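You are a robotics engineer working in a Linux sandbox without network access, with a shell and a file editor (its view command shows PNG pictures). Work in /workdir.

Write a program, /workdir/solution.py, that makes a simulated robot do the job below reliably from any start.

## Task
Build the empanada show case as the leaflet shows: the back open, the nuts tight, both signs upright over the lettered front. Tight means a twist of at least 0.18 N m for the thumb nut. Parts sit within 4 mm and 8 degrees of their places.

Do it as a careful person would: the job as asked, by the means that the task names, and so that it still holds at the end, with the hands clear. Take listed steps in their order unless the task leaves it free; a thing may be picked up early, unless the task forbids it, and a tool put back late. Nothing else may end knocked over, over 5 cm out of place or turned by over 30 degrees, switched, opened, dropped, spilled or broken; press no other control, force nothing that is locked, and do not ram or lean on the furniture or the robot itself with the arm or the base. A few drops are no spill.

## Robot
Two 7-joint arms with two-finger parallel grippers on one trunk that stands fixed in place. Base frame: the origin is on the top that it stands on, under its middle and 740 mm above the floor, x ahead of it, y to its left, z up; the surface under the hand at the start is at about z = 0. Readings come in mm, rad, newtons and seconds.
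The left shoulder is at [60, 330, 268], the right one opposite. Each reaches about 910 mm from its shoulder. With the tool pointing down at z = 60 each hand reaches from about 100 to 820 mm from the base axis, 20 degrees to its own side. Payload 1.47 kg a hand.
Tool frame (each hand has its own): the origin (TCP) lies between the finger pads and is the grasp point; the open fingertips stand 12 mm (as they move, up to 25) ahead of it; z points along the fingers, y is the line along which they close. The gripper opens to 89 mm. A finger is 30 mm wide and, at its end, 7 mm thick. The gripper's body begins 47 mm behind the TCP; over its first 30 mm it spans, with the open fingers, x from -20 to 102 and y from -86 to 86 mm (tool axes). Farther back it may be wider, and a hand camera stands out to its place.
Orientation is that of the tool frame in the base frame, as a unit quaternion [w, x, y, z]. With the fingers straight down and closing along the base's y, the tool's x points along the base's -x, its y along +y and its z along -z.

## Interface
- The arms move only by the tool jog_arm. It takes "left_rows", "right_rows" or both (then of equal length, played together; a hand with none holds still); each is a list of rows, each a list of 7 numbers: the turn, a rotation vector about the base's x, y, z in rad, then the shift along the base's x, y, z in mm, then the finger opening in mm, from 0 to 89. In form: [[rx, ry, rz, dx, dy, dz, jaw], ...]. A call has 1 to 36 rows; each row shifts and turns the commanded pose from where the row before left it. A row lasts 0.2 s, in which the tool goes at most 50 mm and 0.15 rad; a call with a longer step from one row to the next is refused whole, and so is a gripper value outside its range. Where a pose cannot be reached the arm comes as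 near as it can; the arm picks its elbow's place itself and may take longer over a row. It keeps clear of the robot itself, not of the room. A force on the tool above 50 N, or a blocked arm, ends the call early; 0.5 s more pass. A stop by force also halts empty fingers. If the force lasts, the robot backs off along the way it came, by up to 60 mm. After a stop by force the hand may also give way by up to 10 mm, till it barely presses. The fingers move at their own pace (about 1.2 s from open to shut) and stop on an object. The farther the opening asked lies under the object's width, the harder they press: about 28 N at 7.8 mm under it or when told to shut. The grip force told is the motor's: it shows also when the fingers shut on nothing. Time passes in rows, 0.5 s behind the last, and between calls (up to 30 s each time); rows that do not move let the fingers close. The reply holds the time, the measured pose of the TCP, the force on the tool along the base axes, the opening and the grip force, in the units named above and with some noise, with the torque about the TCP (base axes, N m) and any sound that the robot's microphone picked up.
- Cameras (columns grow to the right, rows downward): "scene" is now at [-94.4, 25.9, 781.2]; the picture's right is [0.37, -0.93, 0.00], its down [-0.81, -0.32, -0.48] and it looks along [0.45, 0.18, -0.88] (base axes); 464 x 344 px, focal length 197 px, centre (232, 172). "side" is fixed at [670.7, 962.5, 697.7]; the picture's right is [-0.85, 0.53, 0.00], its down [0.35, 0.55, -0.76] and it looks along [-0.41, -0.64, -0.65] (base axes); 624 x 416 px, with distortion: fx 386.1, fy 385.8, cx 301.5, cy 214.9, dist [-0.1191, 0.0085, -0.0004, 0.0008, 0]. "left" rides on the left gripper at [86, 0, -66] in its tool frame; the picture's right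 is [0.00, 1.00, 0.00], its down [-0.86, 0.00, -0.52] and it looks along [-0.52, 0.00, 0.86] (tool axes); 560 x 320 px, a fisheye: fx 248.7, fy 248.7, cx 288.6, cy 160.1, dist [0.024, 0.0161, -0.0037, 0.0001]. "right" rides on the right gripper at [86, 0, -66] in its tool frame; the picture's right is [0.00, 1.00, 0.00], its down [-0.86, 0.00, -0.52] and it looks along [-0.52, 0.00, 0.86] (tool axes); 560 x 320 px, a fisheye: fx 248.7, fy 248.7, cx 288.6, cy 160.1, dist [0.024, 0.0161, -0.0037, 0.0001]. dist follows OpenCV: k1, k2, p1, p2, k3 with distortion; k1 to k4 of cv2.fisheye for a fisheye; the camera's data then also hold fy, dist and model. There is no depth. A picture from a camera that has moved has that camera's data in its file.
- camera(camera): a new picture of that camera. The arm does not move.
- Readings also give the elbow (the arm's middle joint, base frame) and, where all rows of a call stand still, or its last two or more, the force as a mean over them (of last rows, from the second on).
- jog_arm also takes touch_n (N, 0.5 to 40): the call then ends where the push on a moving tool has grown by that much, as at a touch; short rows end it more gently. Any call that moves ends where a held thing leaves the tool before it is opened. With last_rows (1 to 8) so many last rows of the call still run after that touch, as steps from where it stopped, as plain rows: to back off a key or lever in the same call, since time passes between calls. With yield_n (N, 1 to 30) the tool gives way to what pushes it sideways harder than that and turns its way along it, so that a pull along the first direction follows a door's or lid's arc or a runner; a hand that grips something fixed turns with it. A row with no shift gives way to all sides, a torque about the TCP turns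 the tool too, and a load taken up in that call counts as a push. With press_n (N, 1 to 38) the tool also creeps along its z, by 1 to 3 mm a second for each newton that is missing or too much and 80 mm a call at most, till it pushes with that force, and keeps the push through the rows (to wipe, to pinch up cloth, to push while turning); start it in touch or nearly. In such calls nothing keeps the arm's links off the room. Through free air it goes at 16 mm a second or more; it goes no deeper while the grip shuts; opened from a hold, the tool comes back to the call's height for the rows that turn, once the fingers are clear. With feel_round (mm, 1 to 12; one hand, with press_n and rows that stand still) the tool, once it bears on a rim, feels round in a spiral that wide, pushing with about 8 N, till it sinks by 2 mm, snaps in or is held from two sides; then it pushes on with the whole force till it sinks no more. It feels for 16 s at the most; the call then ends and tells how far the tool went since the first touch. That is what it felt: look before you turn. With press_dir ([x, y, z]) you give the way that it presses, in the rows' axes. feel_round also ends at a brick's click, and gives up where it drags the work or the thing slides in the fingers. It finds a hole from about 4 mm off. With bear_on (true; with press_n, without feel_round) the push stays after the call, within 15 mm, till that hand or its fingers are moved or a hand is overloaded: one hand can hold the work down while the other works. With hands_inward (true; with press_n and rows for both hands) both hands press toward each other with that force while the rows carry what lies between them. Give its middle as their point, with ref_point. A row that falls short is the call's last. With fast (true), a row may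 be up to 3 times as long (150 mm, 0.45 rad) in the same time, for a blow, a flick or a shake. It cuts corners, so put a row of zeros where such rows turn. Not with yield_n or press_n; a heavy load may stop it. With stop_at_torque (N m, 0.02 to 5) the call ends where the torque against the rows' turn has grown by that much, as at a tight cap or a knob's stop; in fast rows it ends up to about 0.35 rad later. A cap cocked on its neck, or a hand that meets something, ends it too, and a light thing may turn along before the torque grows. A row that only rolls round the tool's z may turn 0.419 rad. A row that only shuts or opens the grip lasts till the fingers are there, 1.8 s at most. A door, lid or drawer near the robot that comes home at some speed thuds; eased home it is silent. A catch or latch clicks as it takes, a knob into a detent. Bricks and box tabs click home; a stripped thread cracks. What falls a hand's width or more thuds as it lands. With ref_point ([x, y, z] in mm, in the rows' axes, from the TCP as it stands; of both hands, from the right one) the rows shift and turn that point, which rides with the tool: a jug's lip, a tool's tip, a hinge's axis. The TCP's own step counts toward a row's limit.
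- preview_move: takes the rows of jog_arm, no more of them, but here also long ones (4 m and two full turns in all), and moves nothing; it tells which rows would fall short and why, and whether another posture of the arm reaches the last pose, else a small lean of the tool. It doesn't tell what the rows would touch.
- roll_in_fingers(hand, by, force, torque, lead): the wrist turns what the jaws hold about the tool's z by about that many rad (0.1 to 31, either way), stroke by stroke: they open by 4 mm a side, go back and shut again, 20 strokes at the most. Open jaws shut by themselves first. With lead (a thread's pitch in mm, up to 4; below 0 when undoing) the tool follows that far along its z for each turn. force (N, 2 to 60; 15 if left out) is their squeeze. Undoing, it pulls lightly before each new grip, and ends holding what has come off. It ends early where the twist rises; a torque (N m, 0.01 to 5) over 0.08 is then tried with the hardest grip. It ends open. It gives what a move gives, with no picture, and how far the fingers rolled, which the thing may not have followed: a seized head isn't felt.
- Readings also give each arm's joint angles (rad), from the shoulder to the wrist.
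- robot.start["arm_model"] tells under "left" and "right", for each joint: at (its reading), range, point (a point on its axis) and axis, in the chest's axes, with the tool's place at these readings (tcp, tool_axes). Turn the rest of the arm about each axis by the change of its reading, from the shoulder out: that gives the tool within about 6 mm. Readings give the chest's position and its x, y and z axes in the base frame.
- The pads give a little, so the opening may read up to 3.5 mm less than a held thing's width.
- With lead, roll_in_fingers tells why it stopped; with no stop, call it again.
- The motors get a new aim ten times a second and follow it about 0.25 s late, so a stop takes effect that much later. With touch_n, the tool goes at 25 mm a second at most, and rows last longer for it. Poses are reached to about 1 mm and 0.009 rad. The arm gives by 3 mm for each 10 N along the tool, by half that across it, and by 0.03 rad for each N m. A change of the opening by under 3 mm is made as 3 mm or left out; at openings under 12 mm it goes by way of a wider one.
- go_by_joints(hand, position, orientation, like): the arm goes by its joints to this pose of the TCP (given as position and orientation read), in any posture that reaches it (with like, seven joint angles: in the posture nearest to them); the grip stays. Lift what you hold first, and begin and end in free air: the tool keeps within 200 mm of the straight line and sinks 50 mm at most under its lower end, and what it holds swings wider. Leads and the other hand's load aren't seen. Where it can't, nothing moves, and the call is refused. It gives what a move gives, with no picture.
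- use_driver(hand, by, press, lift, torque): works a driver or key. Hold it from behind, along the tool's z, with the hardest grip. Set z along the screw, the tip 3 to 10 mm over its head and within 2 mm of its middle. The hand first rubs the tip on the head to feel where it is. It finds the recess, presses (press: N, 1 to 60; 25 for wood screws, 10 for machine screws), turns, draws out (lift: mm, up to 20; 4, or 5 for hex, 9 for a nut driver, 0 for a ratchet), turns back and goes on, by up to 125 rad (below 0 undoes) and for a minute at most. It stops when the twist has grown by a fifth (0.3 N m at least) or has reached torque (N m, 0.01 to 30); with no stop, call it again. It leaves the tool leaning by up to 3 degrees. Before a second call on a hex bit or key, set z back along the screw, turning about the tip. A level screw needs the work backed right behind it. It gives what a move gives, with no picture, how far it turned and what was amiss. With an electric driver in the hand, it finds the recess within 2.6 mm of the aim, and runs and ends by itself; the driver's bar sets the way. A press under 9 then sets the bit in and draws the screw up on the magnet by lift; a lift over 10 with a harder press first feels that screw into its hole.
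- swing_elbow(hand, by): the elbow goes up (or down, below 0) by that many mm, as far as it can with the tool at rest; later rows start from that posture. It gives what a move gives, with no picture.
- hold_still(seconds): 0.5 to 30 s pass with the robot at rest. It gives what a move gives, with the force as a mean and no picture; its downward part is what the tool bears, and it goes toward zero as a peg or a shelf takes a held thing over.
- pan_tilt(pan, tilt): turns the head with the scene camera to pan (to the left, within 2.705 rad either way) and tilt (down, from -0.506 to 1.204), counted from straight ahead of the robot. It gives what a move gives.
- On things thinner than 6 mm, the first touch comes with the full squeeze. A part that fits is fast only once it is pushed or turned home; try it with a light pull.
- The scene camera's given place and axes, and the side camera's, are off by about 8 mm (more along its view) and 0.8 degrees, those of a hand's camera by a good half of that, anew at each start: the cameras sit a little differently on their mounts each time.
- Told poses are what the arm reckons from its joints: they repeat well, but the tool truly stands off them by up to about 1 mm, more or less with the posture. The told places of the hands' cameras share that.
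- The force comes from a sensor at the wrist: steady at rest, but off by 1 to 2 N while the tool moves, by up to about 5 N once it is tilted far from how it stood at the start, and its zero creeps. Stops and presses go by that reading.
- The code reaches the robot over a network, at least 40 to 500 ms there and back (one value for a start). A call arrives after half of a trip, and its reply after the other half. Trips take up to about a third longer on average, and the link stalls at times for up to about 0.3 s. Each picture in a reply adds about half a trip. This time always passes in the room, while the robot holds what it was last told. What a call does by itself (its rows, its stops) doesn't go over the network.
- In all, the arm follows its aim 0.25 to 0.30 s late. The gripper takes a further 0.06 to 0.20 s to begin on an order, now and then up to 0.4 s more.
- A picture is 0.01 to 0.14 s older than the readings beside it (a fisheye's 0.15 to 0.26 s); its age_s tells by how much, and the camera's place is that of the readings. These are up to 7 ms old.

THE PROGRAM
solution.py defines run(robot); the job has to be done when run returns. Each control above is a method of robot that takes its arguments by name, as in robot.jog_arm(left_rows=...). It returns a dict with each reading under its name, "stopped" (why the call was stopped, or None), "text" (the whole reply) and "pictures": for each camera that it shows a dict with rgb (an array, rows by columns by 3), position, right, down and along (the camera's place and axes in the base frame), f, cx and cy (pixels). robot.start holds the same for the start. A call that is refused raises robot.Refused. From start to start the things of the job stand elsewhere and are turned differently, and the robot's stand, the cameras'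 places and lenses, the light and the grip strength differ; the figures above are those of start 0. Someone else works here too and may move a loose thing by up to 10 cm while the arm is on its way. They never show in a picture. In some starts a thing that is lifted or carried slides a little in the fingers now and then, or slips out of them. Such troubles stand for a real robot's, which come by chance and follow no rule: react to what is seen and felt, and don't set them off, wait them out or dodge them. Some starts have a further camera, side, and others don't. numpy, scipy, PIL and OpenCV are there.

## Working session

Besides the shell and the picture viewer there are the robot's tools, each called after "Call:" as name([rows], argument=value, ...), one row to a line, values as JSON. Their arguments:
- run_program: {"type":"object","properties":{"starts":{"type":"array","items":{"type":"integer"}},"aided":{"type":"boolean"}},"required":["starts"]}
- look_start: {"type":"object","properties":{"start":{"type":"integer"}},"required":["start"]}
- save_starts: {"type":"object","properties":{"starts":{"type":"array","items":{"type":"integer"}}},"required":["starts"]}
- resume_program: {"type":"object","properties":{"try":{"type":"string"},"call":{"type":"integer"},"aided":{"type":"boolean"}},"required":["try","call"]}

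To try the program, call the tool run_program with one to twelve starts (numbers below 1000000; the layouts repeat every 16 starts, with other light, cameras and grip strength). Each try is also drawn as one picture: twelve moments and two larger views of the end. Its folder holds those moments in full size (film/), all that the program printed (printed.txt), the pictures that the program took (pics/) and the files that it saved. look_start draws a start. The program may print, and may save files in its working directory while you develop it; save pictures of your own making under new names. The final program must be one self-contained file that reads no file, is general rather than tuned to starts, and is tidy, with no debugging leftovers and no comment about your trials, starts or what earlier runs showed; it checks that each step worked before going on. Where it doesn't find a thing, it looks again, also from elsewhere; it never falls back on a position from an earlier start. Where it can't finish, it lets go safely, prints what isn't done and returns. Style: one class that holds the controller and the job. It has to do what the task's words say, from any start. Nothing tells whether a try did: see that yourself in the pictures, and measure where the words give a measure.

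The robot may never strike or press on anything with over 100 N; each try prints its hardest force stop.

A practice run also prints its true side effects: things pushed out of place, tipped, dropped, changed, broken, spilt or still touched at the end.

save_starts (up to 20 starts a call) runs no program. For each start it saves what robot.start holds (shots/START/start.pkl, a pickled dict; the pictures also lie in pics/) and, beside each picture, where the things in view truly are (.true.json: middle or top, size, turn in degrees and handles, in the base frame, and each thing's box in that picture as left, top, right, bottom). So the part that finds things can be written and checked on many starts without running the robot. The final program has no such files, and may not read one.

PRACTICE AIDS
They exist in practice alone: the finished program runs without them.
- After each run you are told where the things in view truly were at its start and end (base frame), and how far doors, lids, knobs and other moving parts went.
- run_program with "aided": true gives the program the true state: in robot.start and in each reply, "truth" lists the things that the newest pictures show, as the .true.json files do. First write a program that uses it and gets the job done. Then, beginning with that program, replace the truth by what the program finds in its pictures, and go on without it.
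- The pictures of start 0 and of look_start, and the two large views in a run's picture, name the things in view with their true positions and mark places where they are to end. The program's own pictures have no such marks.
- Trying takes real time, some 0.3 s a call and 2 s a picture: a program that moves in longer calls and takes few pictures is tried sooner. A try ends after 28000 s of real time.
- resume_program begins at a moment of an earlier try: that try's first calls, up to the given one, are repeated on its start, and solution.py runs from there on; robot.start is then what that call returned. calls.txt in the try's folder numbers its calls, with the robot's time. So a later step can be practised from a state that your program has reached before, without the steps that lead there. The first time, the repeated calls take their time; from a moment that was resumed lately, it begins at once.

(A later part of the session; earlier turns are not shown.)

```bash
cd /workdir && cat > lib.py <<'E'
import numpy as np, cv2, pickle
from scipy.spatial.transform import Rotation as Rot
DOWN=np.diag([-1.,1,-1])
def Rz(d): return Rot.from_euler('z',d,degrees=True).as_matrix()
def Ry(d): return Rot.from_euler('y',d,degrees=True).as_matrix()
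def Rx(d): return Rot.from_euler('x',d,degrees=True).as_matrix()
CAMP=np.array([86.,0,-66]); CAMA=np.array([-0.5185,0,0.8551])
class Bot:
    def __init__(s,robot):
        s.r=robot; s.last=dict(robot.start); s.jaw={h:min(89,robot.start[h+'_width']) for h in('left','right')}; s.pics=[]
    def pose(s,h):
        q=s.last[h+'_orientation']
        return np.array(s.last[h+'_position'],float),Rot.from_quat([q[1],q[2],q[3],q[0]]).as_matrix()
    def up(s,r):
        s.last.update(r); return r
    def move(s,h,p=None,R=None,jaw=None,v=45,w=0.14,**kw):
        p0,R0=s.pose(h)
        p=p0 if p is None else np.array(p,float); R=R0 if R is None else R
        if jaw is not None: s.jaw[h]=jaw
        rv=Rot.from_matrix(R@R0.T).as_rotvec(); d=p-p0
        n=int(max(1,np.ceil(np.linalg.norm(d)/v),np.ceil(np.linalg.norm(rv)/w)))
        rows=[[*map(float,rv/n),*map(float,d/n),float(s.jaw[h])]]*n
        while rows:
            r=s.up(s.r.jog_arm(**{h+'_rows':rows[:36]},**kw)); rows=rows[36:]
            if r['stopped']: print('STOPPED',r['stopped']); break
        p1,R1=s.pose(h)
        print(h,'at',p1.round(1),'err',(p1-p).round(1),round(np.degrees(Rot.from_matrix(R@R1.T).magnitude()),2),'F',r[h+'_ft_force'],'w',r[h+'_width'],'pics',list(r['pictures']))
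        return r
    def look(s,h,target,dist,yaw=0,tilt=0,name=None):
        R=Rz(yaw)@Ry(-tilt)@DOWN
        c=np.array(target,float)-dist*(R@CAMA)
        s.move(h,c-R@CAMP,R)
        return s.snap(h,name)
    def snap(s,h,name=None):
        r=s.up(s.r.camera(camera=h)); p=r['pictures'][h]
        if name:
            cv2.imwrite(name+'.png',p['rgb'][:,:,::-1]); pickle.dump(p,open(name+'.pkl','wb'))
        return p
E
cat > ex1.py <<'E'
def run(robot):
    b=Bot(robot)
    r=b.move('right',[400,0,330])
    print(r['text'])
    b.look('right',[590,-100,130],330,0,20,'leaf0')
    print(b.last['text'])
    for k,(y,z) in enumerate([(-10,190),(-110,190),(-200,190),(-200,110),(-110,110),(-10,110)]):
        b.look('right',[590+(z-130)*0.7,y,z],190,0,15,'leaf%d'%(k+1))
    b.move('right',[400,0,330],DOWN)
    b.look('right',[160,-110,128],200,0,0,'posts0')
    b.move('right',[400,0,330],DOWN)
    b.move('right',[400,-200,330],DOWN)
    b.look('left',[400,195,50],320,0,0,'base0')
    b.look('left',[450,511,20],250,0,0,'roof0')
E
cat lib.py ex1.py > solution.py
```

```text
(no output)
```

Call:
run_program(starts=[0])

```text
start 0: the program ran to its end; ended at 25 s after 24 calls; force stops 0; side effects: none; picture: runs/002_start0/film.png
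truly, at the start (base frame, mm): show case base middle [400.0, 195.0, 84.0], turned -93.0 degrees; tea light middle [331.0, 29.0, 8.0], turned -100.0 degrees; tea light middle [449.0, 29.0, 8.0], turned -87.0 degrees; warming tray middle [391.0, -110.0, 10.0], turned -112.0 degrees; slotted post middle [130.0, -38.0, 68.0], turned -79.0 degrees; slotted post middle [141.0, -97.0, 68.0], turned -79.0 degrees; slotted post middle [152.0, -156.0, 68.0], turned -79.0 degrees; slotted post middle [164.0, -215.0, 68.0], turned -79.0 degrees; long pane middle [208.0, 504.0, 67.0], turned -121.0 degrees; short pane middle [146.0, 488.0, 67.0], turned -121.0 degrees; short pane middle [154.0, 589.0, 67.0], turned -121.0 degrees; show case roof middle [456.0, 511.0, 17.0], turned -103.0 degrees; black flavour sign middle [189.0, 78.0, 30.0], turned -63.0 degrees; yellow flavour sign middle [232.0, 100.0, 30.0], turned -63.0 degrees; thumb nut middle [102.0, 246.0, 7.0], turned -112.0 degrees; thumb nut middle [252.0, 221.0, 7.0], turned -89.0 degrees
truly, at the end (base frame, mm): show case base middle [400.0, 195.0, 84.0], turned -93.0 degrees; tea light middle [331.0, 29.0, 8.0], turned -100.0 degrees; tea light middle [449.0, 29.0, 8.0], turned -87.0 degrees; warming tray middle [391.0, -110.0, 10.0], turned -112.0 degrees; slotted post middle [130.0, -38.0, 68.0], turned -79.0 degrees; slotted post middle [141.0, -97.0, 68.0], turned -79.0 degrees; slotted post middle [152.0, -156.0, 68.0], turned -79.0 degrees; slotted post middle [164.0, -215.0, 68.0], turned -79.0 degrees; long pane middle [208.0, 504.0, 67.0], turned -121.0 degrees; short pane middle [146.0, 488.0, 67.0], turned -121.0 degrees; short pane middle [154.0, 589.0, 67.0], turned -121.0 degrees; show case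 roof middle [456.0, 511.0, 17.0], turned -103.0 degrees; black flavour sign middle [189.0, 78.0, 30.0], turned -63.0 degrees; yellow flavour sign middle [232.0, 100.0, 30.0], turned -63.0 degrees; thumb nut middle [102.0, 246.0, 7.0], turned -112.0 degrees; thumb nut middle [252.0, 221.0, 7.0], turned -89.0 degrees
right at [399.2  -0.8 329.7] err [-0.8 -0.8 -0.3] 0.26 F [-0.1, 0.1, 0.1] w 88.8 pics []
time: 1.3
left_position: [350.6, 534.5, 358.6]
left_orientation: [0.0, 0.0, 1.0, -0.001]
left_ft_force: [0.0, 0.0, 0.2]
left_torque: [-0.01, -0.01, 0.0]
left_width: 88.8
left_gripper_force: 0.1
left_joint angles: [-0.688, -0.41, 0.058, 2.065, 0.024, 1.487, 2.505]
left_elbow: [9.1, 283.8, 558.0]
right_position: [399.2, -0.8, 329.7]
right_orientation: [0.002, 0.001, 1.0, 0.002]
right_ft_force: [-0.1, 0.1, 0.1]
right_torque: [-0.04, 0.0, -0.01]
right_width: 88.8
right_gripper_force: 0.1
right_joint angles: [0.691, -0.026, 0.079, 1.78, 0.002, 1.384, -2.37]
right_elbow: [91.9, -298.1, 562.1]
right joints allow a turn about the tool's z of: [5.411, -0.698]
chest position: [0.1, -0.1, 268.0]
chest axes: [[1.0, 0.0, 0.0], [0.0, 1.0, 0.0], [0.0, 0.0, 1.0]]
head pan, tilt: [0.375, 1.065]
right at [436.6 -99.3 303.6] err [ 0.5  0.7 -0.4] 0.55 F [-0.4, -0.1, 0.1] w 88.8 pics []
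taken
right at [595.2  -9.3 280.4] err [0.3 0.7 0.5] 0.33 F [0.0, 0.0, 0.3] w 88.8 pics []
right at [ 594.5 -111.4  279.8] err [-0.4 -1.4 -0.1] 0.31 F [-0.2, 0.3, 0.1] w 88.8 pics []
right at [ 595.  -199.2  280. ] err [0.1 0.8 0.1] 0.49 F [-0.4, 0.1, 0.0] w 88.8 pics []
right at [ 538.9 -199.8  200.2] err [-0.   0.2  0.3] 0.35 F [-0.1, 0.2, 0.0] w 88.8 pics []
right at [ 539.6 -110.1  200.2] err [ 0.7 -0.1  0.3] 0.24 F [-0.3, 0.5, 0.0] w 88.8 pics []
right at [538.6 -10.  199.7] err [-0.3  0.  -0.2] 0.17 F [-0.2, 0.0, -0.2] w 88.8 pics []
right at [ 3.998e+02 -1.000e-01  3.299e+02] err [-0.2 -0.1 -0.1] 0.58 F [-0.2, -0.1, -0.3] w 88.8 pics []
right at [ 142.3 -110.6  233.2] err [ 0.  -0.6  0.2] 0.49 F [-0.2, 0.1, 0.0] w 88.8 pics []
right at [400.2   0.7 330.2] err [0.2 0.7 0.2] 0.2 F [-0.2, 0.1, -0.2] w 88.8 pics []
right at [ 399.8 -200.5  329.8] err [-0.2 -0.5 -0.2] 0.16 F [-0.4, 0.2, 0.1] w 88.8 pics []
left at [320.1 195.1 257.8] err [0.  0.1 0.2] 0.11 F [-0.3, 0.0, -0.2] w 88.8 pics []
left at [405.7 512.  167.1] err [-0.7  1.  -0.7] 0.36 F [-0.2, -0.3, 0.0] w 88.8 pics []
```

```bash
cd /workdir && ls runs/002_start0 runs/002_start0/* | head -70 && cat runs/002_start0/calls.txt | head -5; cd runs/002_start0; python3 - <<'E'
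import cv2,numpy as np,glob
fs=[glob.glob(f'**/leaf{i}.png',recursive=True)[0] for i in range(7)]
ims=[cv2.resize(cv2.imread(f)[::-1,::-1],None,fx=1.7,fy=1.7,interpolation=cv2.INTER_CUBIC) for f in fs]
cv2.imwrite('/workdir/v/a.png',np.vstack([np.hstack(ims[1:3]),np.hstack(ims[3:5]),np.hstack(ims[5:7])]))
cv2.imwrite('/workdir/v/b.png',cv2.resize(ims[0],None,fx=1.7,fy=1.7,interpolation=cv2.INTER_CUBIC))
E
```

```text
runs/002_start0/base0.pkl
runs/002_start0/base0.png
runs/002_start0/calls.txt
runs/002_start0/film.png
runs/002_start0/leaf0.pkl
runs/002_start0/leaf0.png
runs/002_start0/leaf1.pkl
runs/002_start0/leaf1.png
runs/002_start0/leaf2.pkl
runs/002_start0/leaf2.png
runs/002_start0/leaf3.pkl
runs/002_start0/leaf3.png
runs/002_start0/leaf4.pkl
runs/002_start0/leaf4.png
runs/002_start0/leaf5.pkl
runs/002_start0/leaf5.png
runs/002_start0/leaf6.pkl
runs/002_start0/leaf6.png
runs/002_start0/posts0.pkl
runs/002_start0/posts0.png
runs/002_start0/printed.txt
runs/002_start0/roof0.pkl
runs/002_start0/roof0.png
runs/002_start0/solution.py

runs/002_start0:
base0.pkl
base0.png
calls.txt
film
film.png
leaf0.pkl
leaf0.png
leaf1.pkl
leaf1.png
leaf2.pkl
leaf2.png
leaf3.pkl
leaf3.png
leaf4.pkl
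leaf4.png
leaf5.pkl
leaf5.png
leaf6.pkl
leaf6.png
pics
posts0.pkl
posts0.png
printed.txt
roof0.pkl
roof0.png
solution.py

runs/002_start0/film:
00_0s.png
01_0s.png
02_6s.png
03_6s.png
04_11s.png
05_11s.png
06_18s.png
07_18s.png
08_24s.png
09_24s.png
10_25s.png
11_25s.png

runs/002_start0/pics:
000_left.json
000_left.png
1 1.3 s jog_arm
2 2.6 s jog_arm
3 2.7 s camera
4 4.5 s jog_arm
5 4.6 s camera
```

View /workdir/v/a.png

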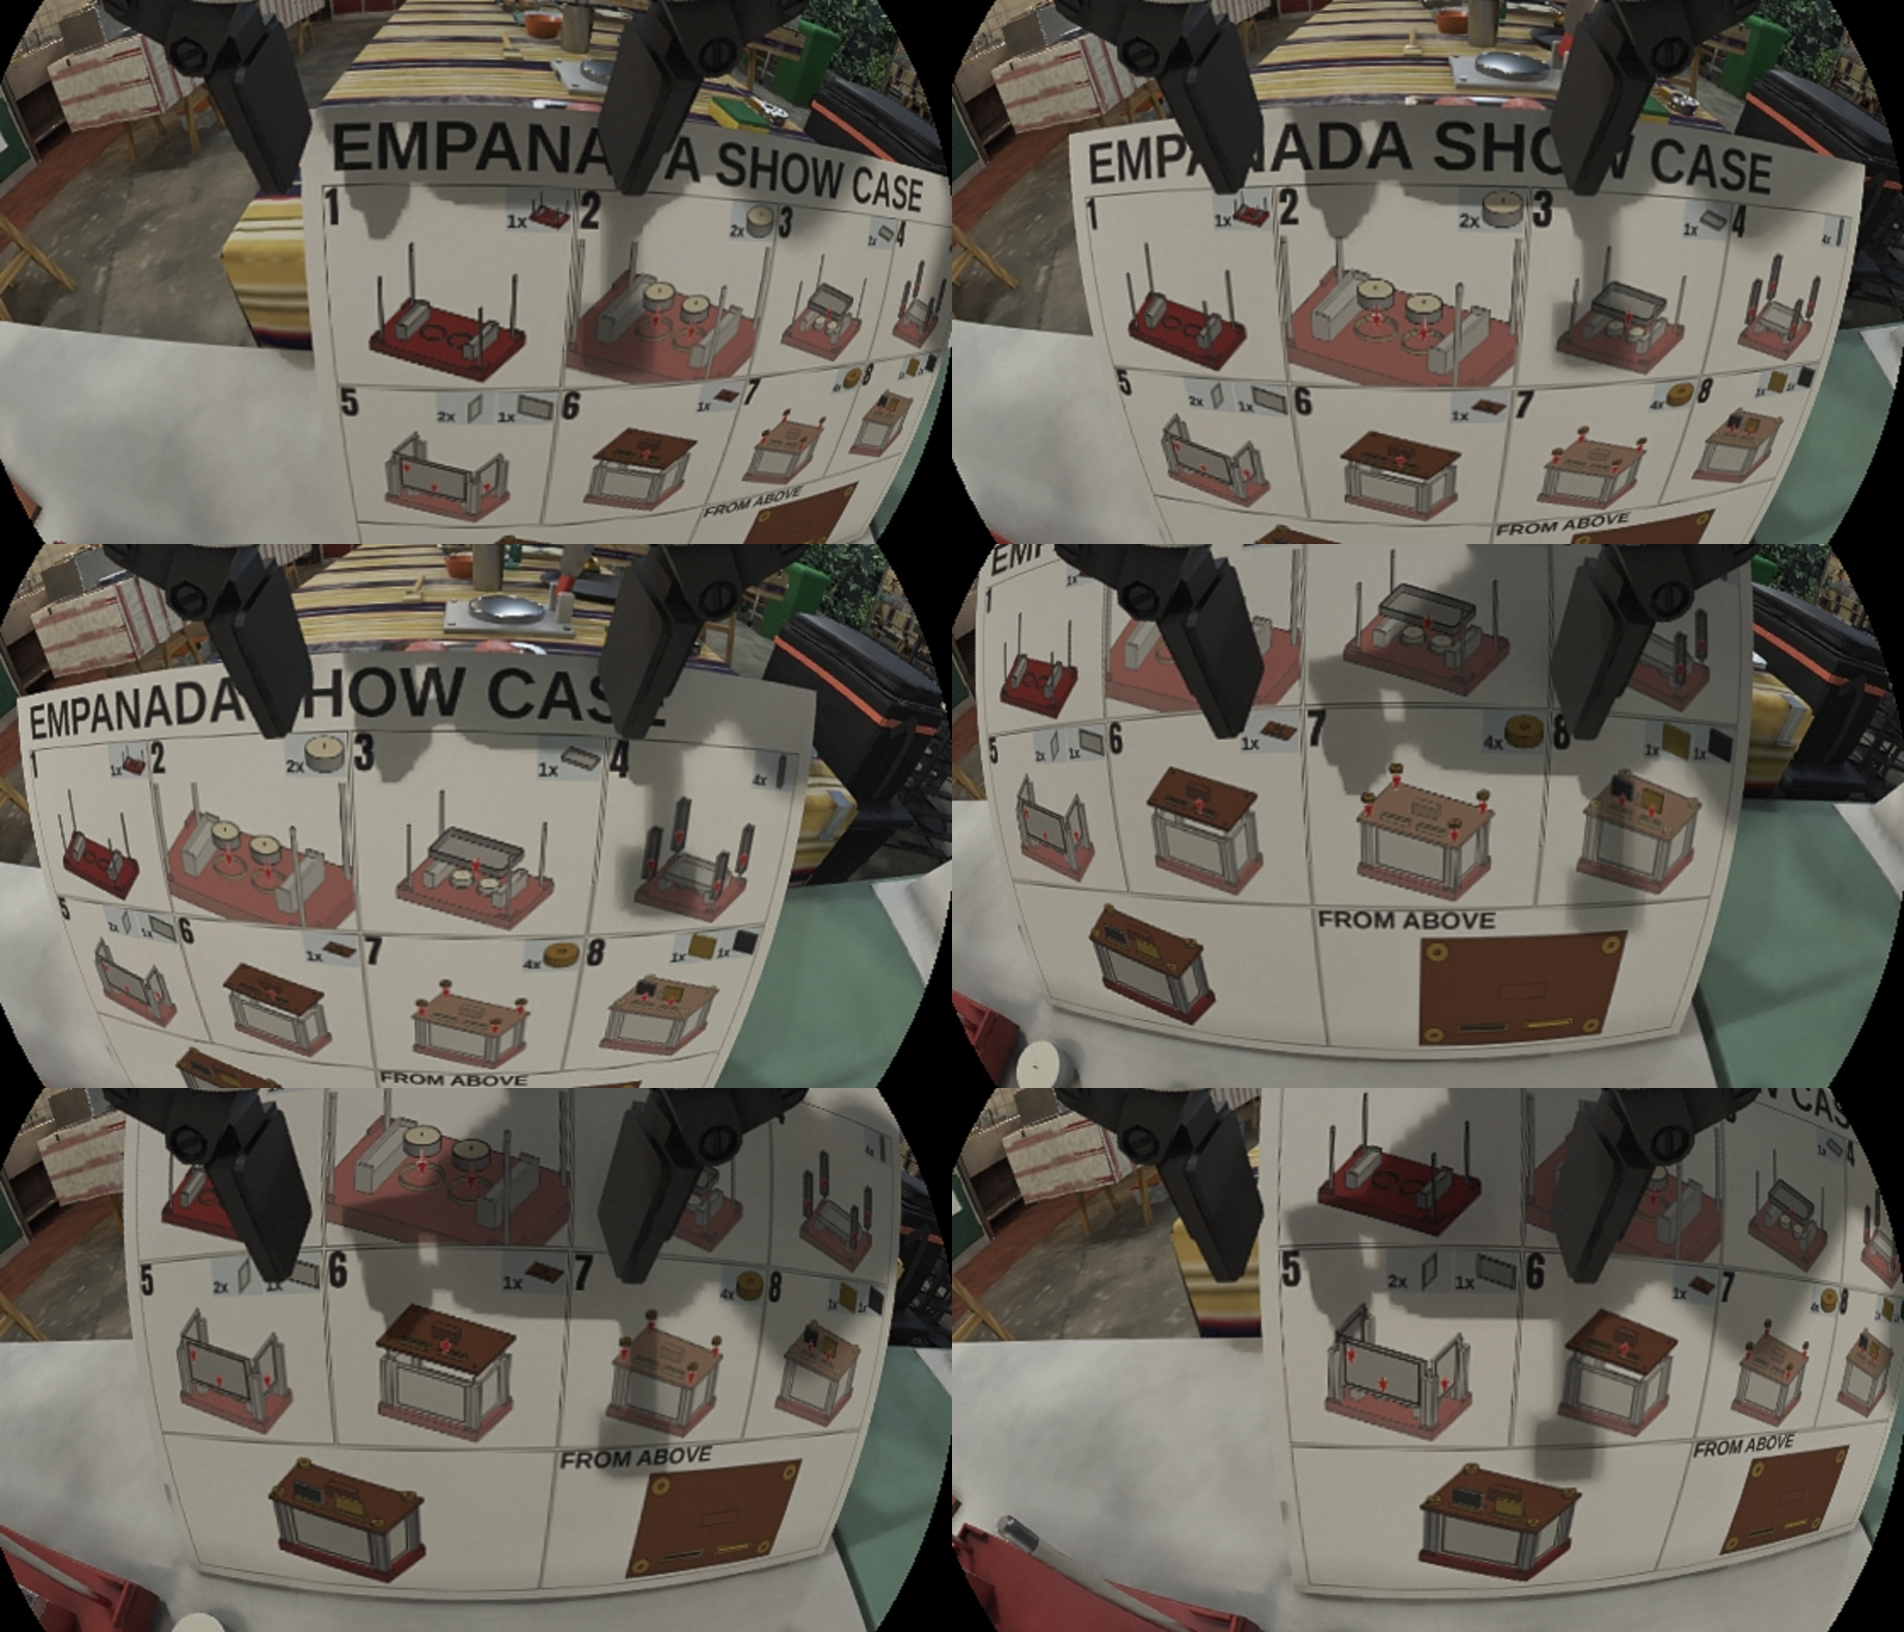

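View /workdir/v/b.png

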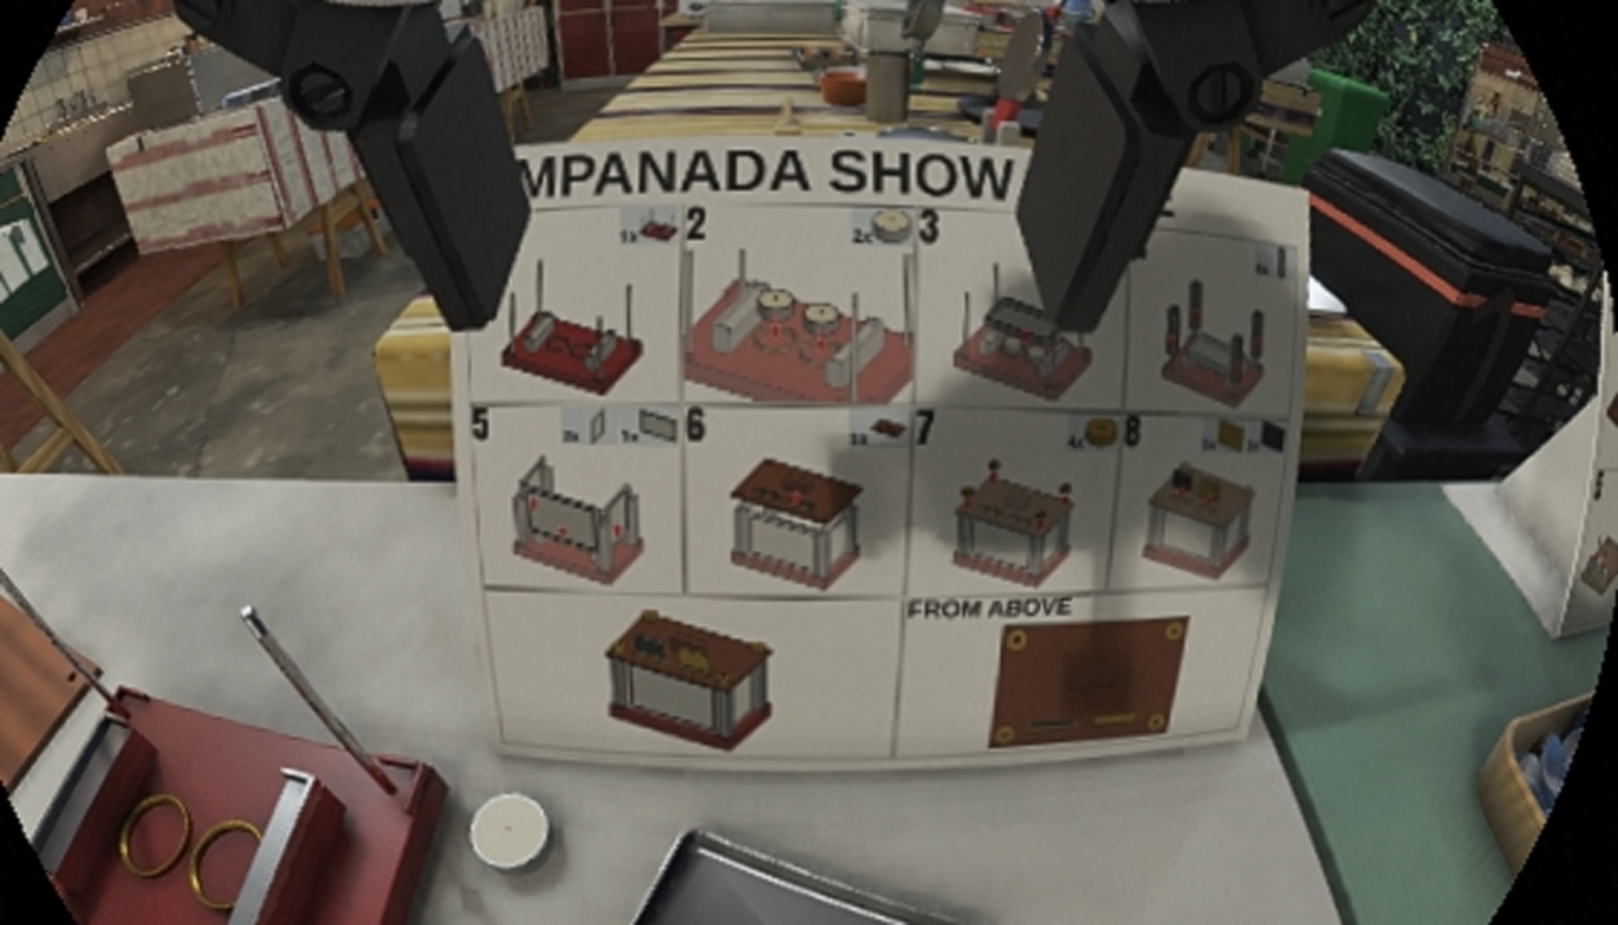

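```bash
cd /workdir && cat > show.py <<'E'
import sys,cv2,numpy as np
# show.py out cols scale files...   (hand pictures are turned upright)
out,cols,sc=sys.argv[1],int(sys.argv[2]),float(sys.argv[3])
ims=[]
for f in sys.argv[4:]:
    i=cv2.imread(f)
    if i.shape[:2]==(320,560): i=i[::-1,::-1]
    i=cv2.resize(i,None,fx=sc,fy=sc,interpolation=cv2.INTER_CUBIC)
    cv2.putText(i,f.split('/')[-1][:-4],(5,16),0,0.55,(0,255,255),1)
    ims.append(i)
h=max(i.shape[0] for i in ims); w=max(i.shape[1] for i in ims)
M=np.zeros(((len(ims)+cols-1)//cols*h,cols*w,3),np.uint8)
for k,i in enumerate(ims): M[(k//cols)*h:(k//cols)*h+i.shape[0],(k%cols)*w:(k%cols)*w+i.shape[1]]=i
cv2.imwrite(out,M)
E
cd runs/002_start0; python3 ../../show.py ../../v/a.png 1 2 posts0.png base0.png roof0.png
```

```text
(no output)
```

View /workdir/v/a.png

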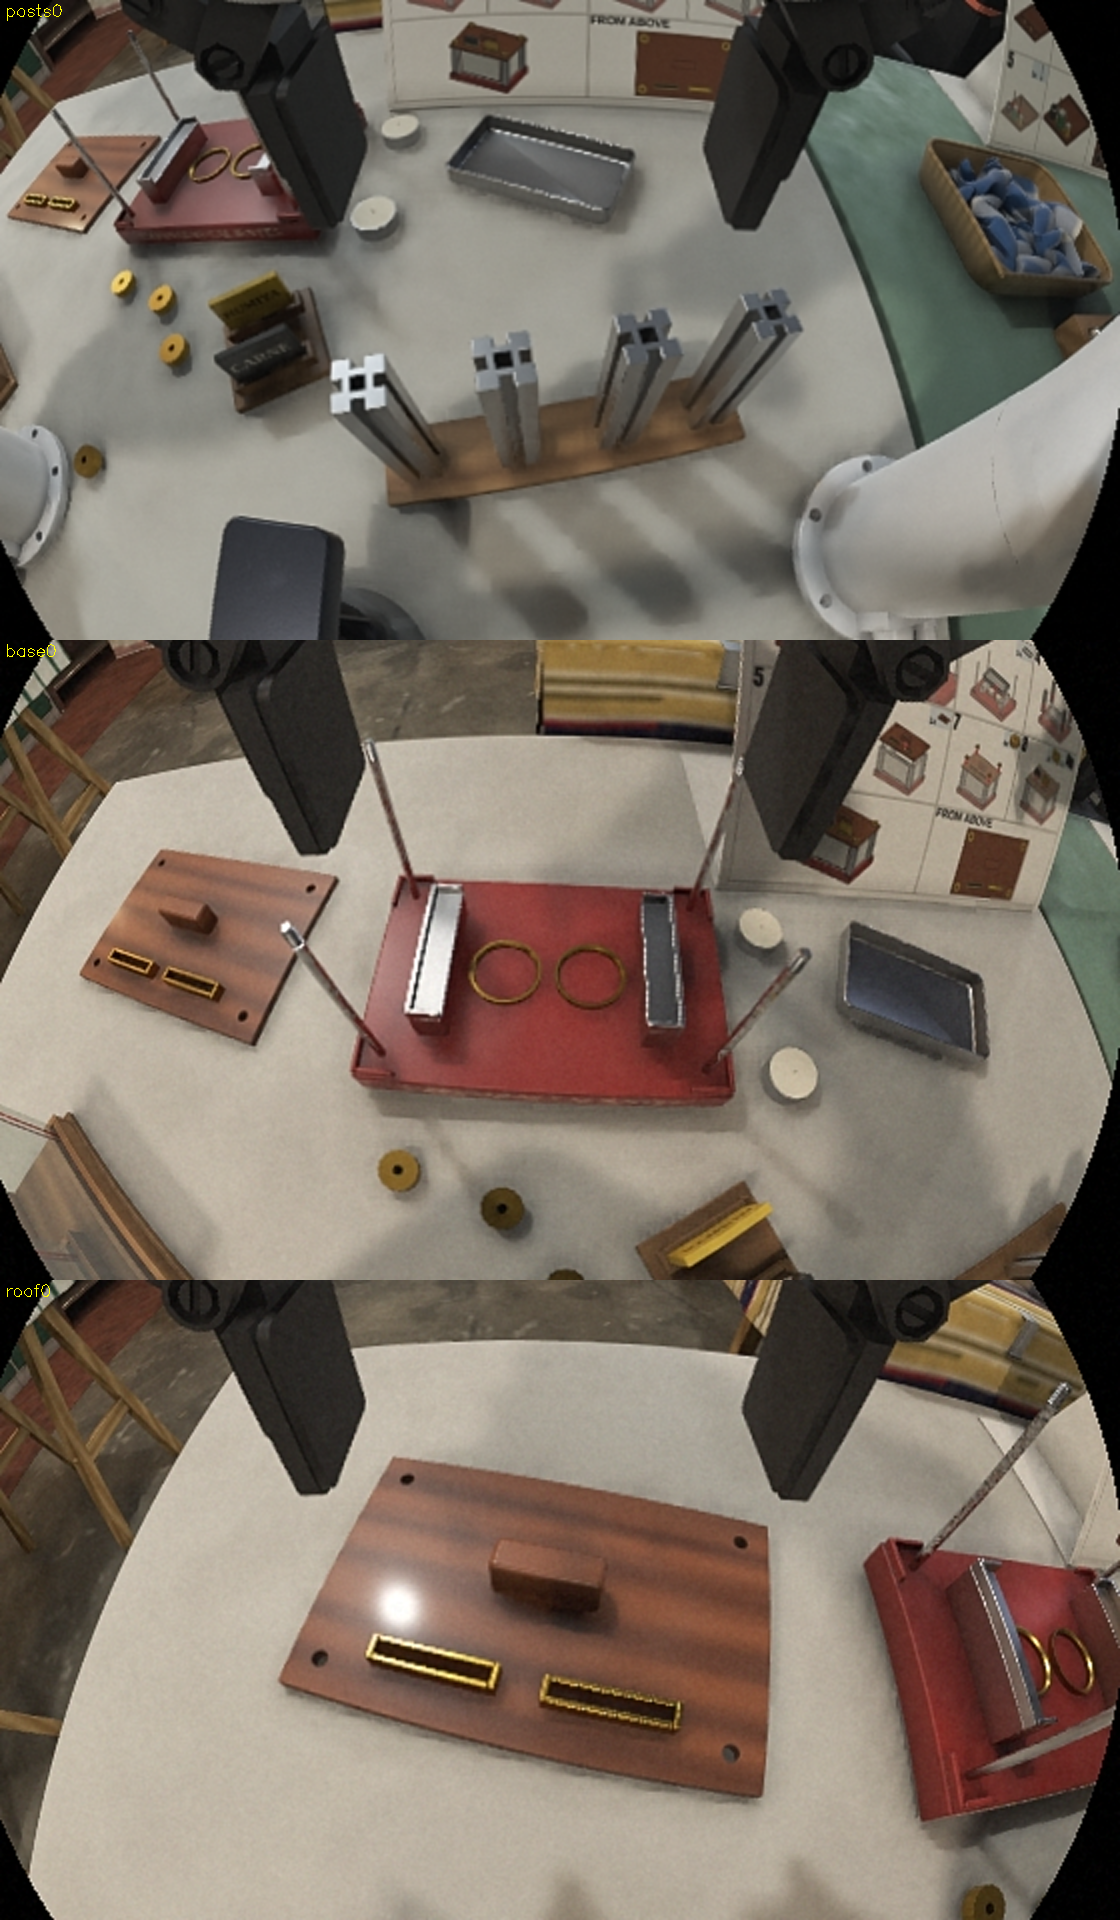

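View /workdir/runs/002_start0/film.png

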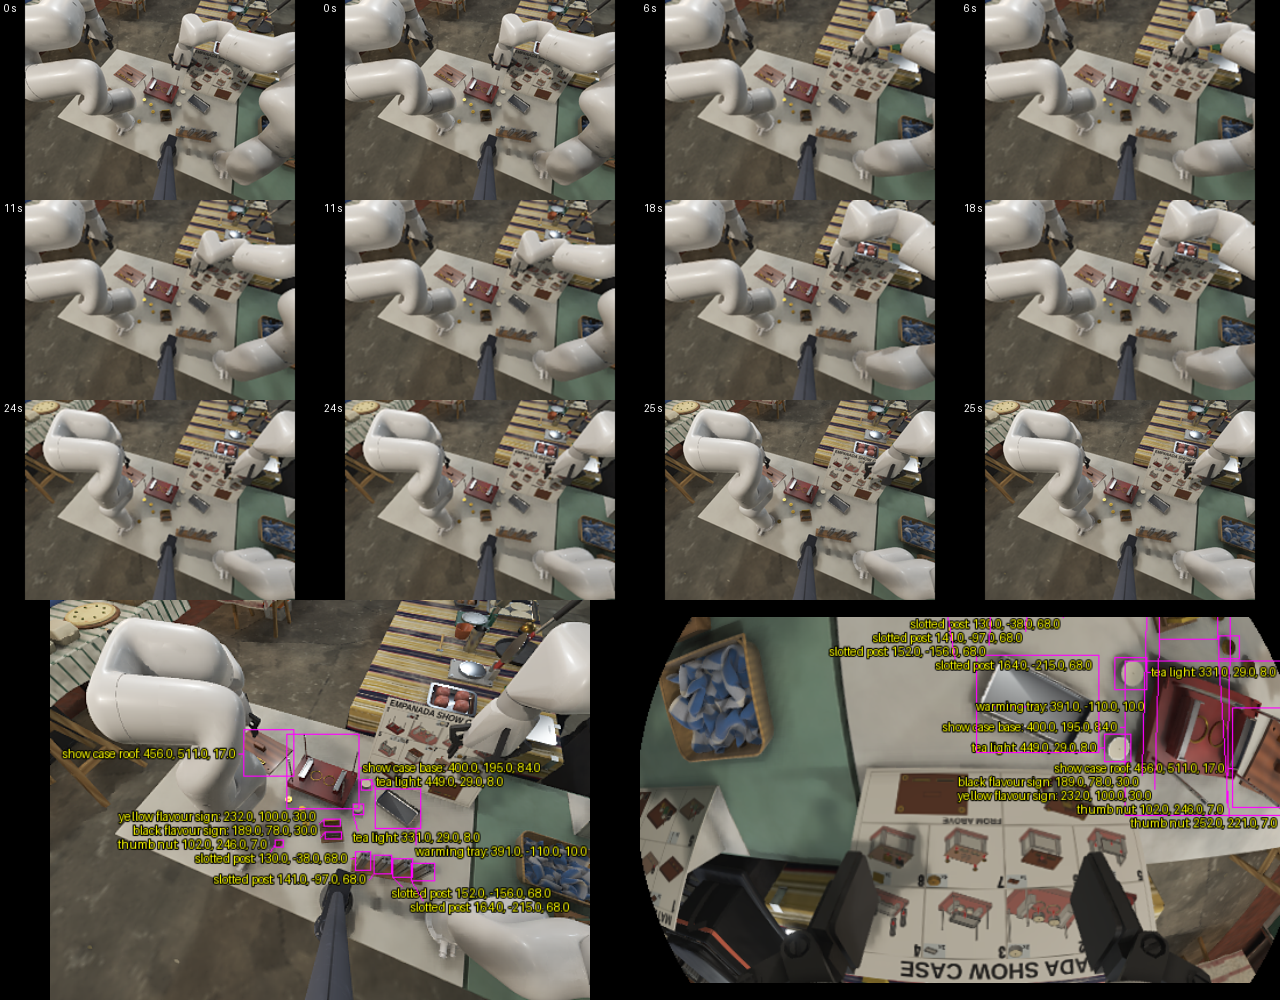

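```bash
cd /workdir && cat > cam.py <<'E'
import numpy as np, cv2
from scipy.spatial.transform import Rotation as Rot
def camR(p):
    R=np.array([p['right'],p['down'],p['along']],float).T
    u,_,v=np.linalg.svd(R); return u@v
def project(p,P,delta=None):
    R=camR(p); c=np.array(p['position'],float)
    if delta is not None:
        c=c+R@delta[:3]; R=R@Rot.from_rotvec(delta[3:6]).as_matrix()
    q=(np.asarray(P,float)-c)@R
    r=np.hypot(q[...,0],q[...,1])+1e-9; th=np.arctan2(r,q[...,2]); k=p['dist']; t2=th*th
    d=th*(1+t2*(k[0]+t2*(k[1]+t2*(k[2]+t2*k[3]))))/r
    return np.stack([p['f']*d*q[...,0]+p['cx'],p['fy']*d*q[...,1]+p['cy']],-1)
def plane(p,o,u,v,w,h,s,delta=None):
    a,b=np.meshgrid((np.arange(int(w/s))+.5)*s-w/2,(np.arange(int(h/s))+.5)*s-h/2)
    P=np.array(o,float)+a[...,None]*np.array(u,float)+b[...,None]*np.array(v,float)
    uv=project(p,P,delta).astype(np.float32)
    return cv2.remap(p['rgb'],uv[...,0],uv[...,1],cv2.INTER_CUBIC)
E
python3 - <<'E'
import pickle,numpy as np,cv2
from cam import *
np.set_printoptions(precision=4,suppress=True)
ims=[]
for i in range(16):
    s=pickle.load(open(f'shots/{i}/start.pkl','rb'))
    for h in('left','right'):
        p=s['pictures'][h]; q=s[h+'_orientation']; R=Rot.from_quat([*q[1:],q[0]]).as_matrix()
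        if i<5: print(i,h,R.T@(p['position']-s[h+'_position']),R.T@p['along'],R.T@p['right'],p['f'],p['cx'],p['cy'],p['dist'])
    ims.append(plane(s['pictures']['right'],[560,-90,50],[0,-1,0],[-.6,0,-.8],420,200,0.9)[:,:,::-1])
cv2.imwrite('v/a.png',np.vstack([np.hstack(ims[k:k+4]) for k in range(0,16,4)]))
E
```

```text
0 left [ 87.1   0.2 -66. ] [-0.5185 -0.0013  0.8551] [-0.0016  1.      0.0006] 248.7 288.6 160.1 [ 0.024   0.0161 -0.0037  0.0001]
0 right [ 86.9701   0.4259 -65.5741] [-0.5178 -0.0005  0.8555] [-0.0014  1.     -0.0003] 248.7 288.6 160.1 [ 0.024   0.0161 -0.0037  0.0001]
1 left [ 86.9  -0.1 -65.5] [-0.518  -0.0002  0.8554] [0.0003 1.     0.0004] 248.7 288.6 160.1 [ 0.024   0.0161 -0.0037  0.0001]
1 right [ 87.    0.2 -65.3] [-0.5179 -0.0006  0.8554] [0.     1.     0.0007] 248.7 288.6 160.1 [ 0.024   0.0161 -0.0037  0.0001]
2 left [ 86.6691  -0.0265 -65.6735] [-0.5168  0.0004  0.8561] [-0.0004  1.     -0.0007] 248.7 288.6 160.1 [ 0.024   0.0161 -0.0037  0.0001]
2 right [ 86.3014   0.6274 -65.5   ] [-0.517  -0.0002  0.856 ] [0.0008 1.     0.0006] 248.7 288.6 160.1 [ 0.024   0.0161 -0.0037  0.0001]
3 left [ 87.    0.4 -65.8] [-0.5178  0.0014  0.8554] [-0.0004  1.     -0.0019] 248.7 288.6 160.1 [ 0.024   0.0161 -0.0037  0.0001]
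3 right [ 86.8016   0.7264 -65.5   ] [-0.5174  0.0017  0.8557] [ 0.0011  1.     -0.0015] 248.7 288.6 160.1 [ 0.024   0.0161 -0.0037  0.0001]
4 left [ 86.5   0.4 -65.9] [-0.5185  0.0013  0.8551] [ 0.0018  1.     -0.0004] 248.7 288.6 160.1 [ 0.024   0.0161 -0.0037  0.0001]
4 right [ 86.1   0.5 -65.7] [-0.518   0.0005  0.8554] [0.0011 1.     0.    ] 248.7 288.6 160.1 [ 0.024   0.0161 -0.0037  0.0001]
```

View /workdir/v/a.png

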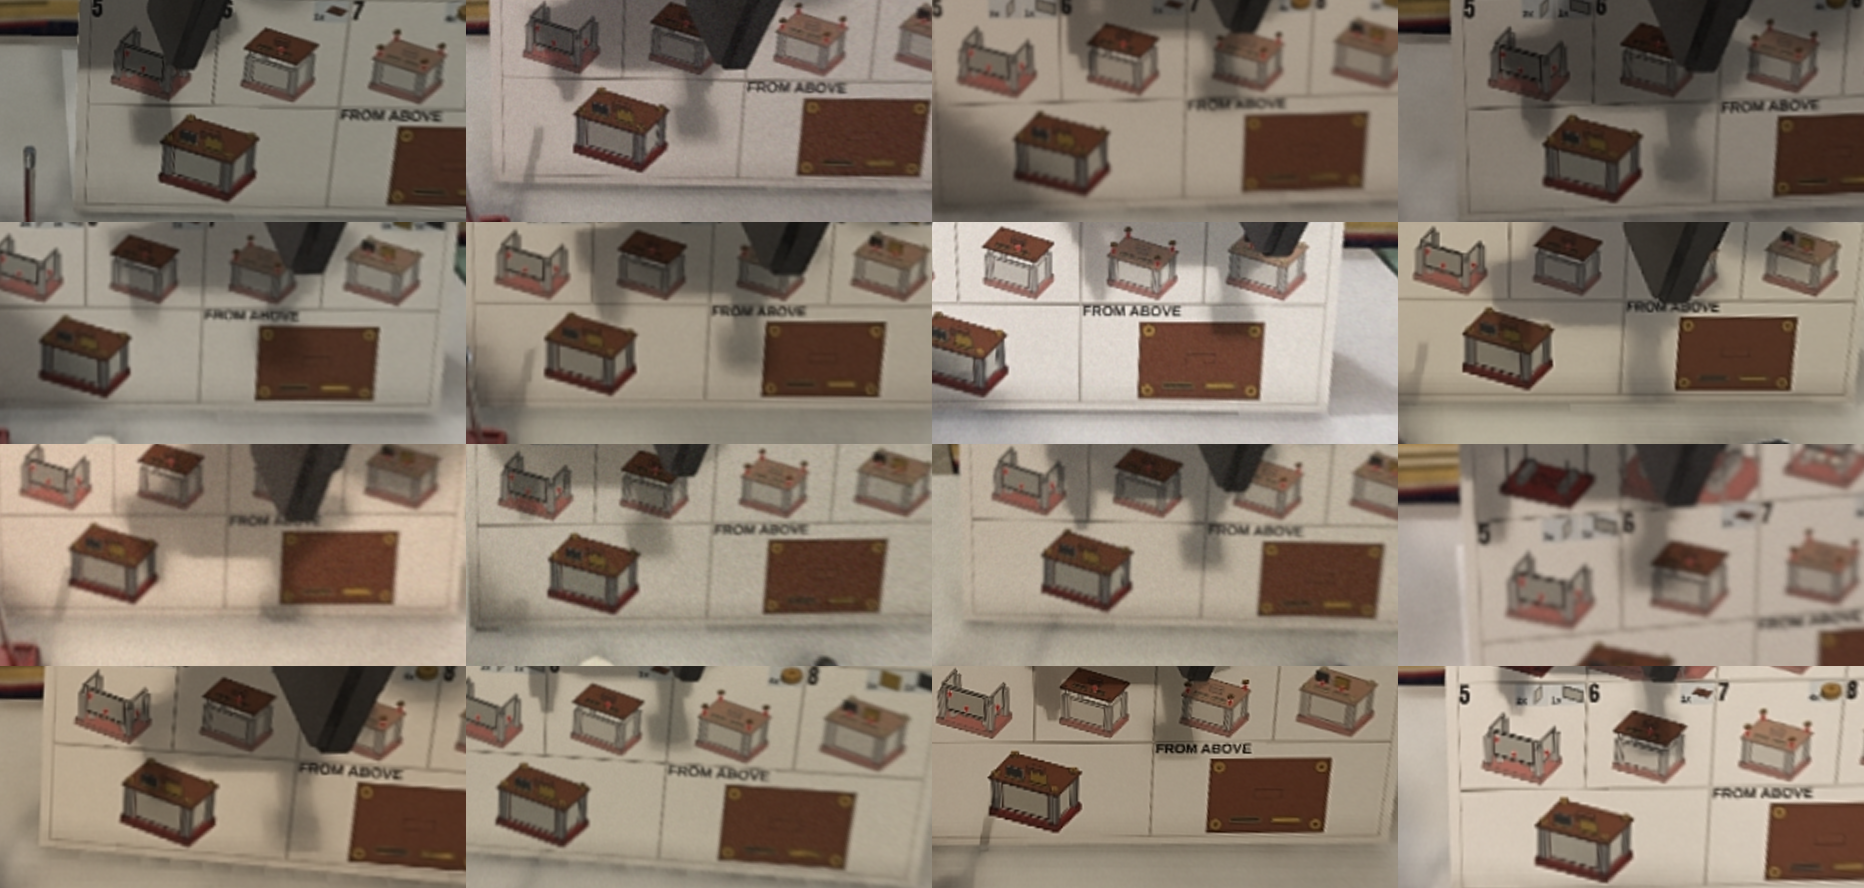

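```bash
cd /workdir && cat > lib.py <<'E'
import numpy as np, cv2, pickle
from scipy.spatial.transform import Rotation as Rot
np.set_printoptions(precision=2,suppress=True,linewidth=200)
DOWN=np.diag([-1.,1,-1])
def Rz(d): return Rot.from_euler('z',d,degrees=True).as_matrix()
def Ry(d): return Rot.from_euler('y',d,degrees=True).as_matrix()
def Rx(d): return Rot.from_euler('x',d,degrees=True).as_matrix()
CAMP=np.array([86.,0,-66]); CAMA=np.array([-0.5185,0,0.8551])
class Bot:
    def __init__(s,robot):
        s.r=robot; s.last=dict(robot.start); s.jaw={h:min(89,robot.start[h+'_width']) for h in('left','right')}
        s.cmd={h:s.pose(h) for h in('left','right')}; s.yaw={'left':0,'right':0}; s.tilt={'left':0,'right':0}
    def pose(s,h):
        q=s.last[h+'_orientation']
        return np.array(s.last[h+'_position'],float),Rot.from_quat([q[1],q[2],q[3],q[0]]).as_matrix()
    def up(s,r):
        s.last.update(r); return r
    def rep(s,h,r):
        p,R=s.cmd[h]; p1,R1=s.pose(h)
        print(h[0],p.round(0),s.yaw[h],s.tilt[h],'err',(p1-p).round(1),np.degrees(Rot.from_matrix(R1@R.T).as_rotvec()),'F',r[h+'_ft_force'],'w',r[h+'_width'],np.array(r[h+'_joint angles']))
    def move(s,h,p=None,yaw=None,tilt=None,jaw=None,v=45,w=8,quiet=False,**kw):
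        p0,R0=s.cmd[h]; y0,t0=s.yaw[h],s.tilt[h]
        p=p0 if p is None else np.array(p,float); yaw=y0 if yaw is None else yaw; tilt=t0 if tilt is None else tilt
        if jaw is not None: s.jaw[h]=jaw
        d=p-p0
        n=int(max(1,np.ceil(np.linalg.norm(d)/v),np.ceil(np.hypot(yaw-y0,tilt-t0)/w)))
        rows=[]; Rp=R0
        for k in range(1,n+1):
            R=Rz(y0+(yaw-y0)*k/n)@Ry(-(t0+(tilt-t0)*k/n))@DOWN
            rows.append([*map(float,Rot.from_matrix(R@Rp.T).as_rotvec()),*map(float,d/n),float(s.jaw[h])]); Rp=R
        s.cmd[h]=(p,R); s.yaw[h]=yaw; s.tilt[h]=tilt
        while rows:
            r=s.up(s.r.jog_arm(**{h+'_rows':rows[:36]},**kw)); rows=rows[36:]
            if r['stopped']: print('STOPPED',r['stopped']); s.cmd[h]=s.pose(h); break
        if not quiet: s.rep(h,r)
        extra=[l for l in r['text'].split('\n') if not l.startswith(('left_','right_','chest','time','head','left joints','right joints'))]
        if extra: print('   TEXT',extra)
        return r
    def look(s,h,target,dist,yaw=0,tilt=0,name=None):
        R=Rz(yaw)@Ry(-tilt)@DOWN
        c=np.array(target,float)-dist*(R@CAMA)
        s.move(h,c-R@CAMP,yaw,tilt)
        return s.snap(h,name)
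    def snap(s,h,name=None):
        r=s.up(s.r.hold_still(seconds=0.5))
        t=s.pose(h)
        r=s.r.camera(camera=h); p=r['pictures'][h]; p['tool']=t; p['joints']=s.last[h+'_joint angles']; p['hand']=h; p['cmd']=s.cmd[h]; p['width']=s.last[h+'_width']
        if name:
            cv2.imwrite(name+'.png',p['rgb'][:,:,::-1]); pickle.dump(p,open(name+'.pkl','wb'))
        return p
E
cat > ex1.py <<'E'
def run(robot):
    b=Bot(robot)
    b.move('left',[350,560,360])
    b.move('right',[400,100,300])
    print(b.r.camera(camera='right').keys())
    for k in range(3): b.move('right')
    for d in ([0.3,0,0],[0,0.3,0],[0,0,0.3],[-1,0,0]): b.move('right',b.cmd['right'][0]+d)
    k=0
    for yaw,tilt,dist in [(0,0,330),(0,15,330),(-45,0,330),(-90,0,330),(-90,-20,320),(-135,0,330),(-180,0,330),(-180,-25,320),(-225,0,330),(-270,0,330)]:
        b.look('right',[400,195,50],dist,yaw,tilt,'rb%d'%k); k+=1
    b.move('right',[400,195,300],-90,0)
    b.move('right',[380,195,250],-3,0)
    b.move('right',[380,195,120]); b.snap('right','rb_c0')
    b.move('right',[380,195,250])
    b.move('right',[400,230,250],-93); b.move('right',[400,230,120]); b.snap('right','rb_c1')
    b.move('right',[400,230,250])
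    b.move('right',[350,-100,250],0)
    b.look('right',[391,-110,10],170,-22,0,'tray0')
    b.look('right',[391,-110,10],170,-112,0,'tray1')
    b.look('right',[391,-110,10],170,-112,20,'tray2')
    b.move('right',[350,-100,250],-90,0)
    b.look('right',[210,90,30],260,-63,0,'sign0')
    b.look('right',[210,90,30],170,-63,0,'sign1')
    b.move('right',[230,90,250])
    b.look('right',[210,90,30],260,-153,0,'sign2')
    b.look('right',[210,90,30],170,-153,0,'sign3')
    b.move('right',[230,90,250])
    b.look('right',[210,90,30],260,27,0,'sign4')
    b.look('right',[210,90,30],170,27,0,'sign5')
    b.move('right',[230,90,250])
    b.look('right',[141,-97,128],150,11,0,'post0')
    b.look('right',[141,-97,128],150,-79,0,'post1')
    b.look('right',[141,-97,128],150,-169,0,'post2')
    b.look('right',[141,-97,128],150,-169,-25,'post3')
    b.move('right',[350,-200,300],-90,0)
    k=0
    for yaw,tilt,dist in [(-31,0,260),(-76,0,260),(-121,0,260),(-121,-25,260),(-211,0,260),(-211,20,260)]:
        b.look('left',[170,520,80],dist,yaw,tilt,'pane%d'%k); k+=1
    b.move('left',[400,510,300],-180,0)
    k=0
    for yaw,tilt,dist in [(-193,0,200),(-193,-25,200),(-103,0,220),(-13,0,200),(-13,20,200)]:
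        b.look('left',[456,511,10],dist,yaw,tilt,'roof%d'%k); k+=1
    b.move('left',[400,400,300],-90,0)
    k=0
    for yaw,tilt,dist in [(-90,0,330),(-135,0,330),(-180,0,330),(-180,-25,320),(-225,0,330),(-270,0,330)]:
        b.look('left',[400,195,50],dist,yaw,tilt,'lb%d'%k); k+=1
    b.move('left',[252,221,250],-180,0)
    b.move('left',[252,221,200],-90,0); b.snap('left','nut0')
    b.move('left',[252,221,60],-90,0); b.snap('left','nut1')
    b.move('left',[252,221,200],-90,0)
    for j in (60,30,10,0):
        b.move('left',jaw=j); b.move('left');b.snap('left','jaw%d'%j)
E
cat lib.py ex1.py > solution.py
```

```text
(no output)
```

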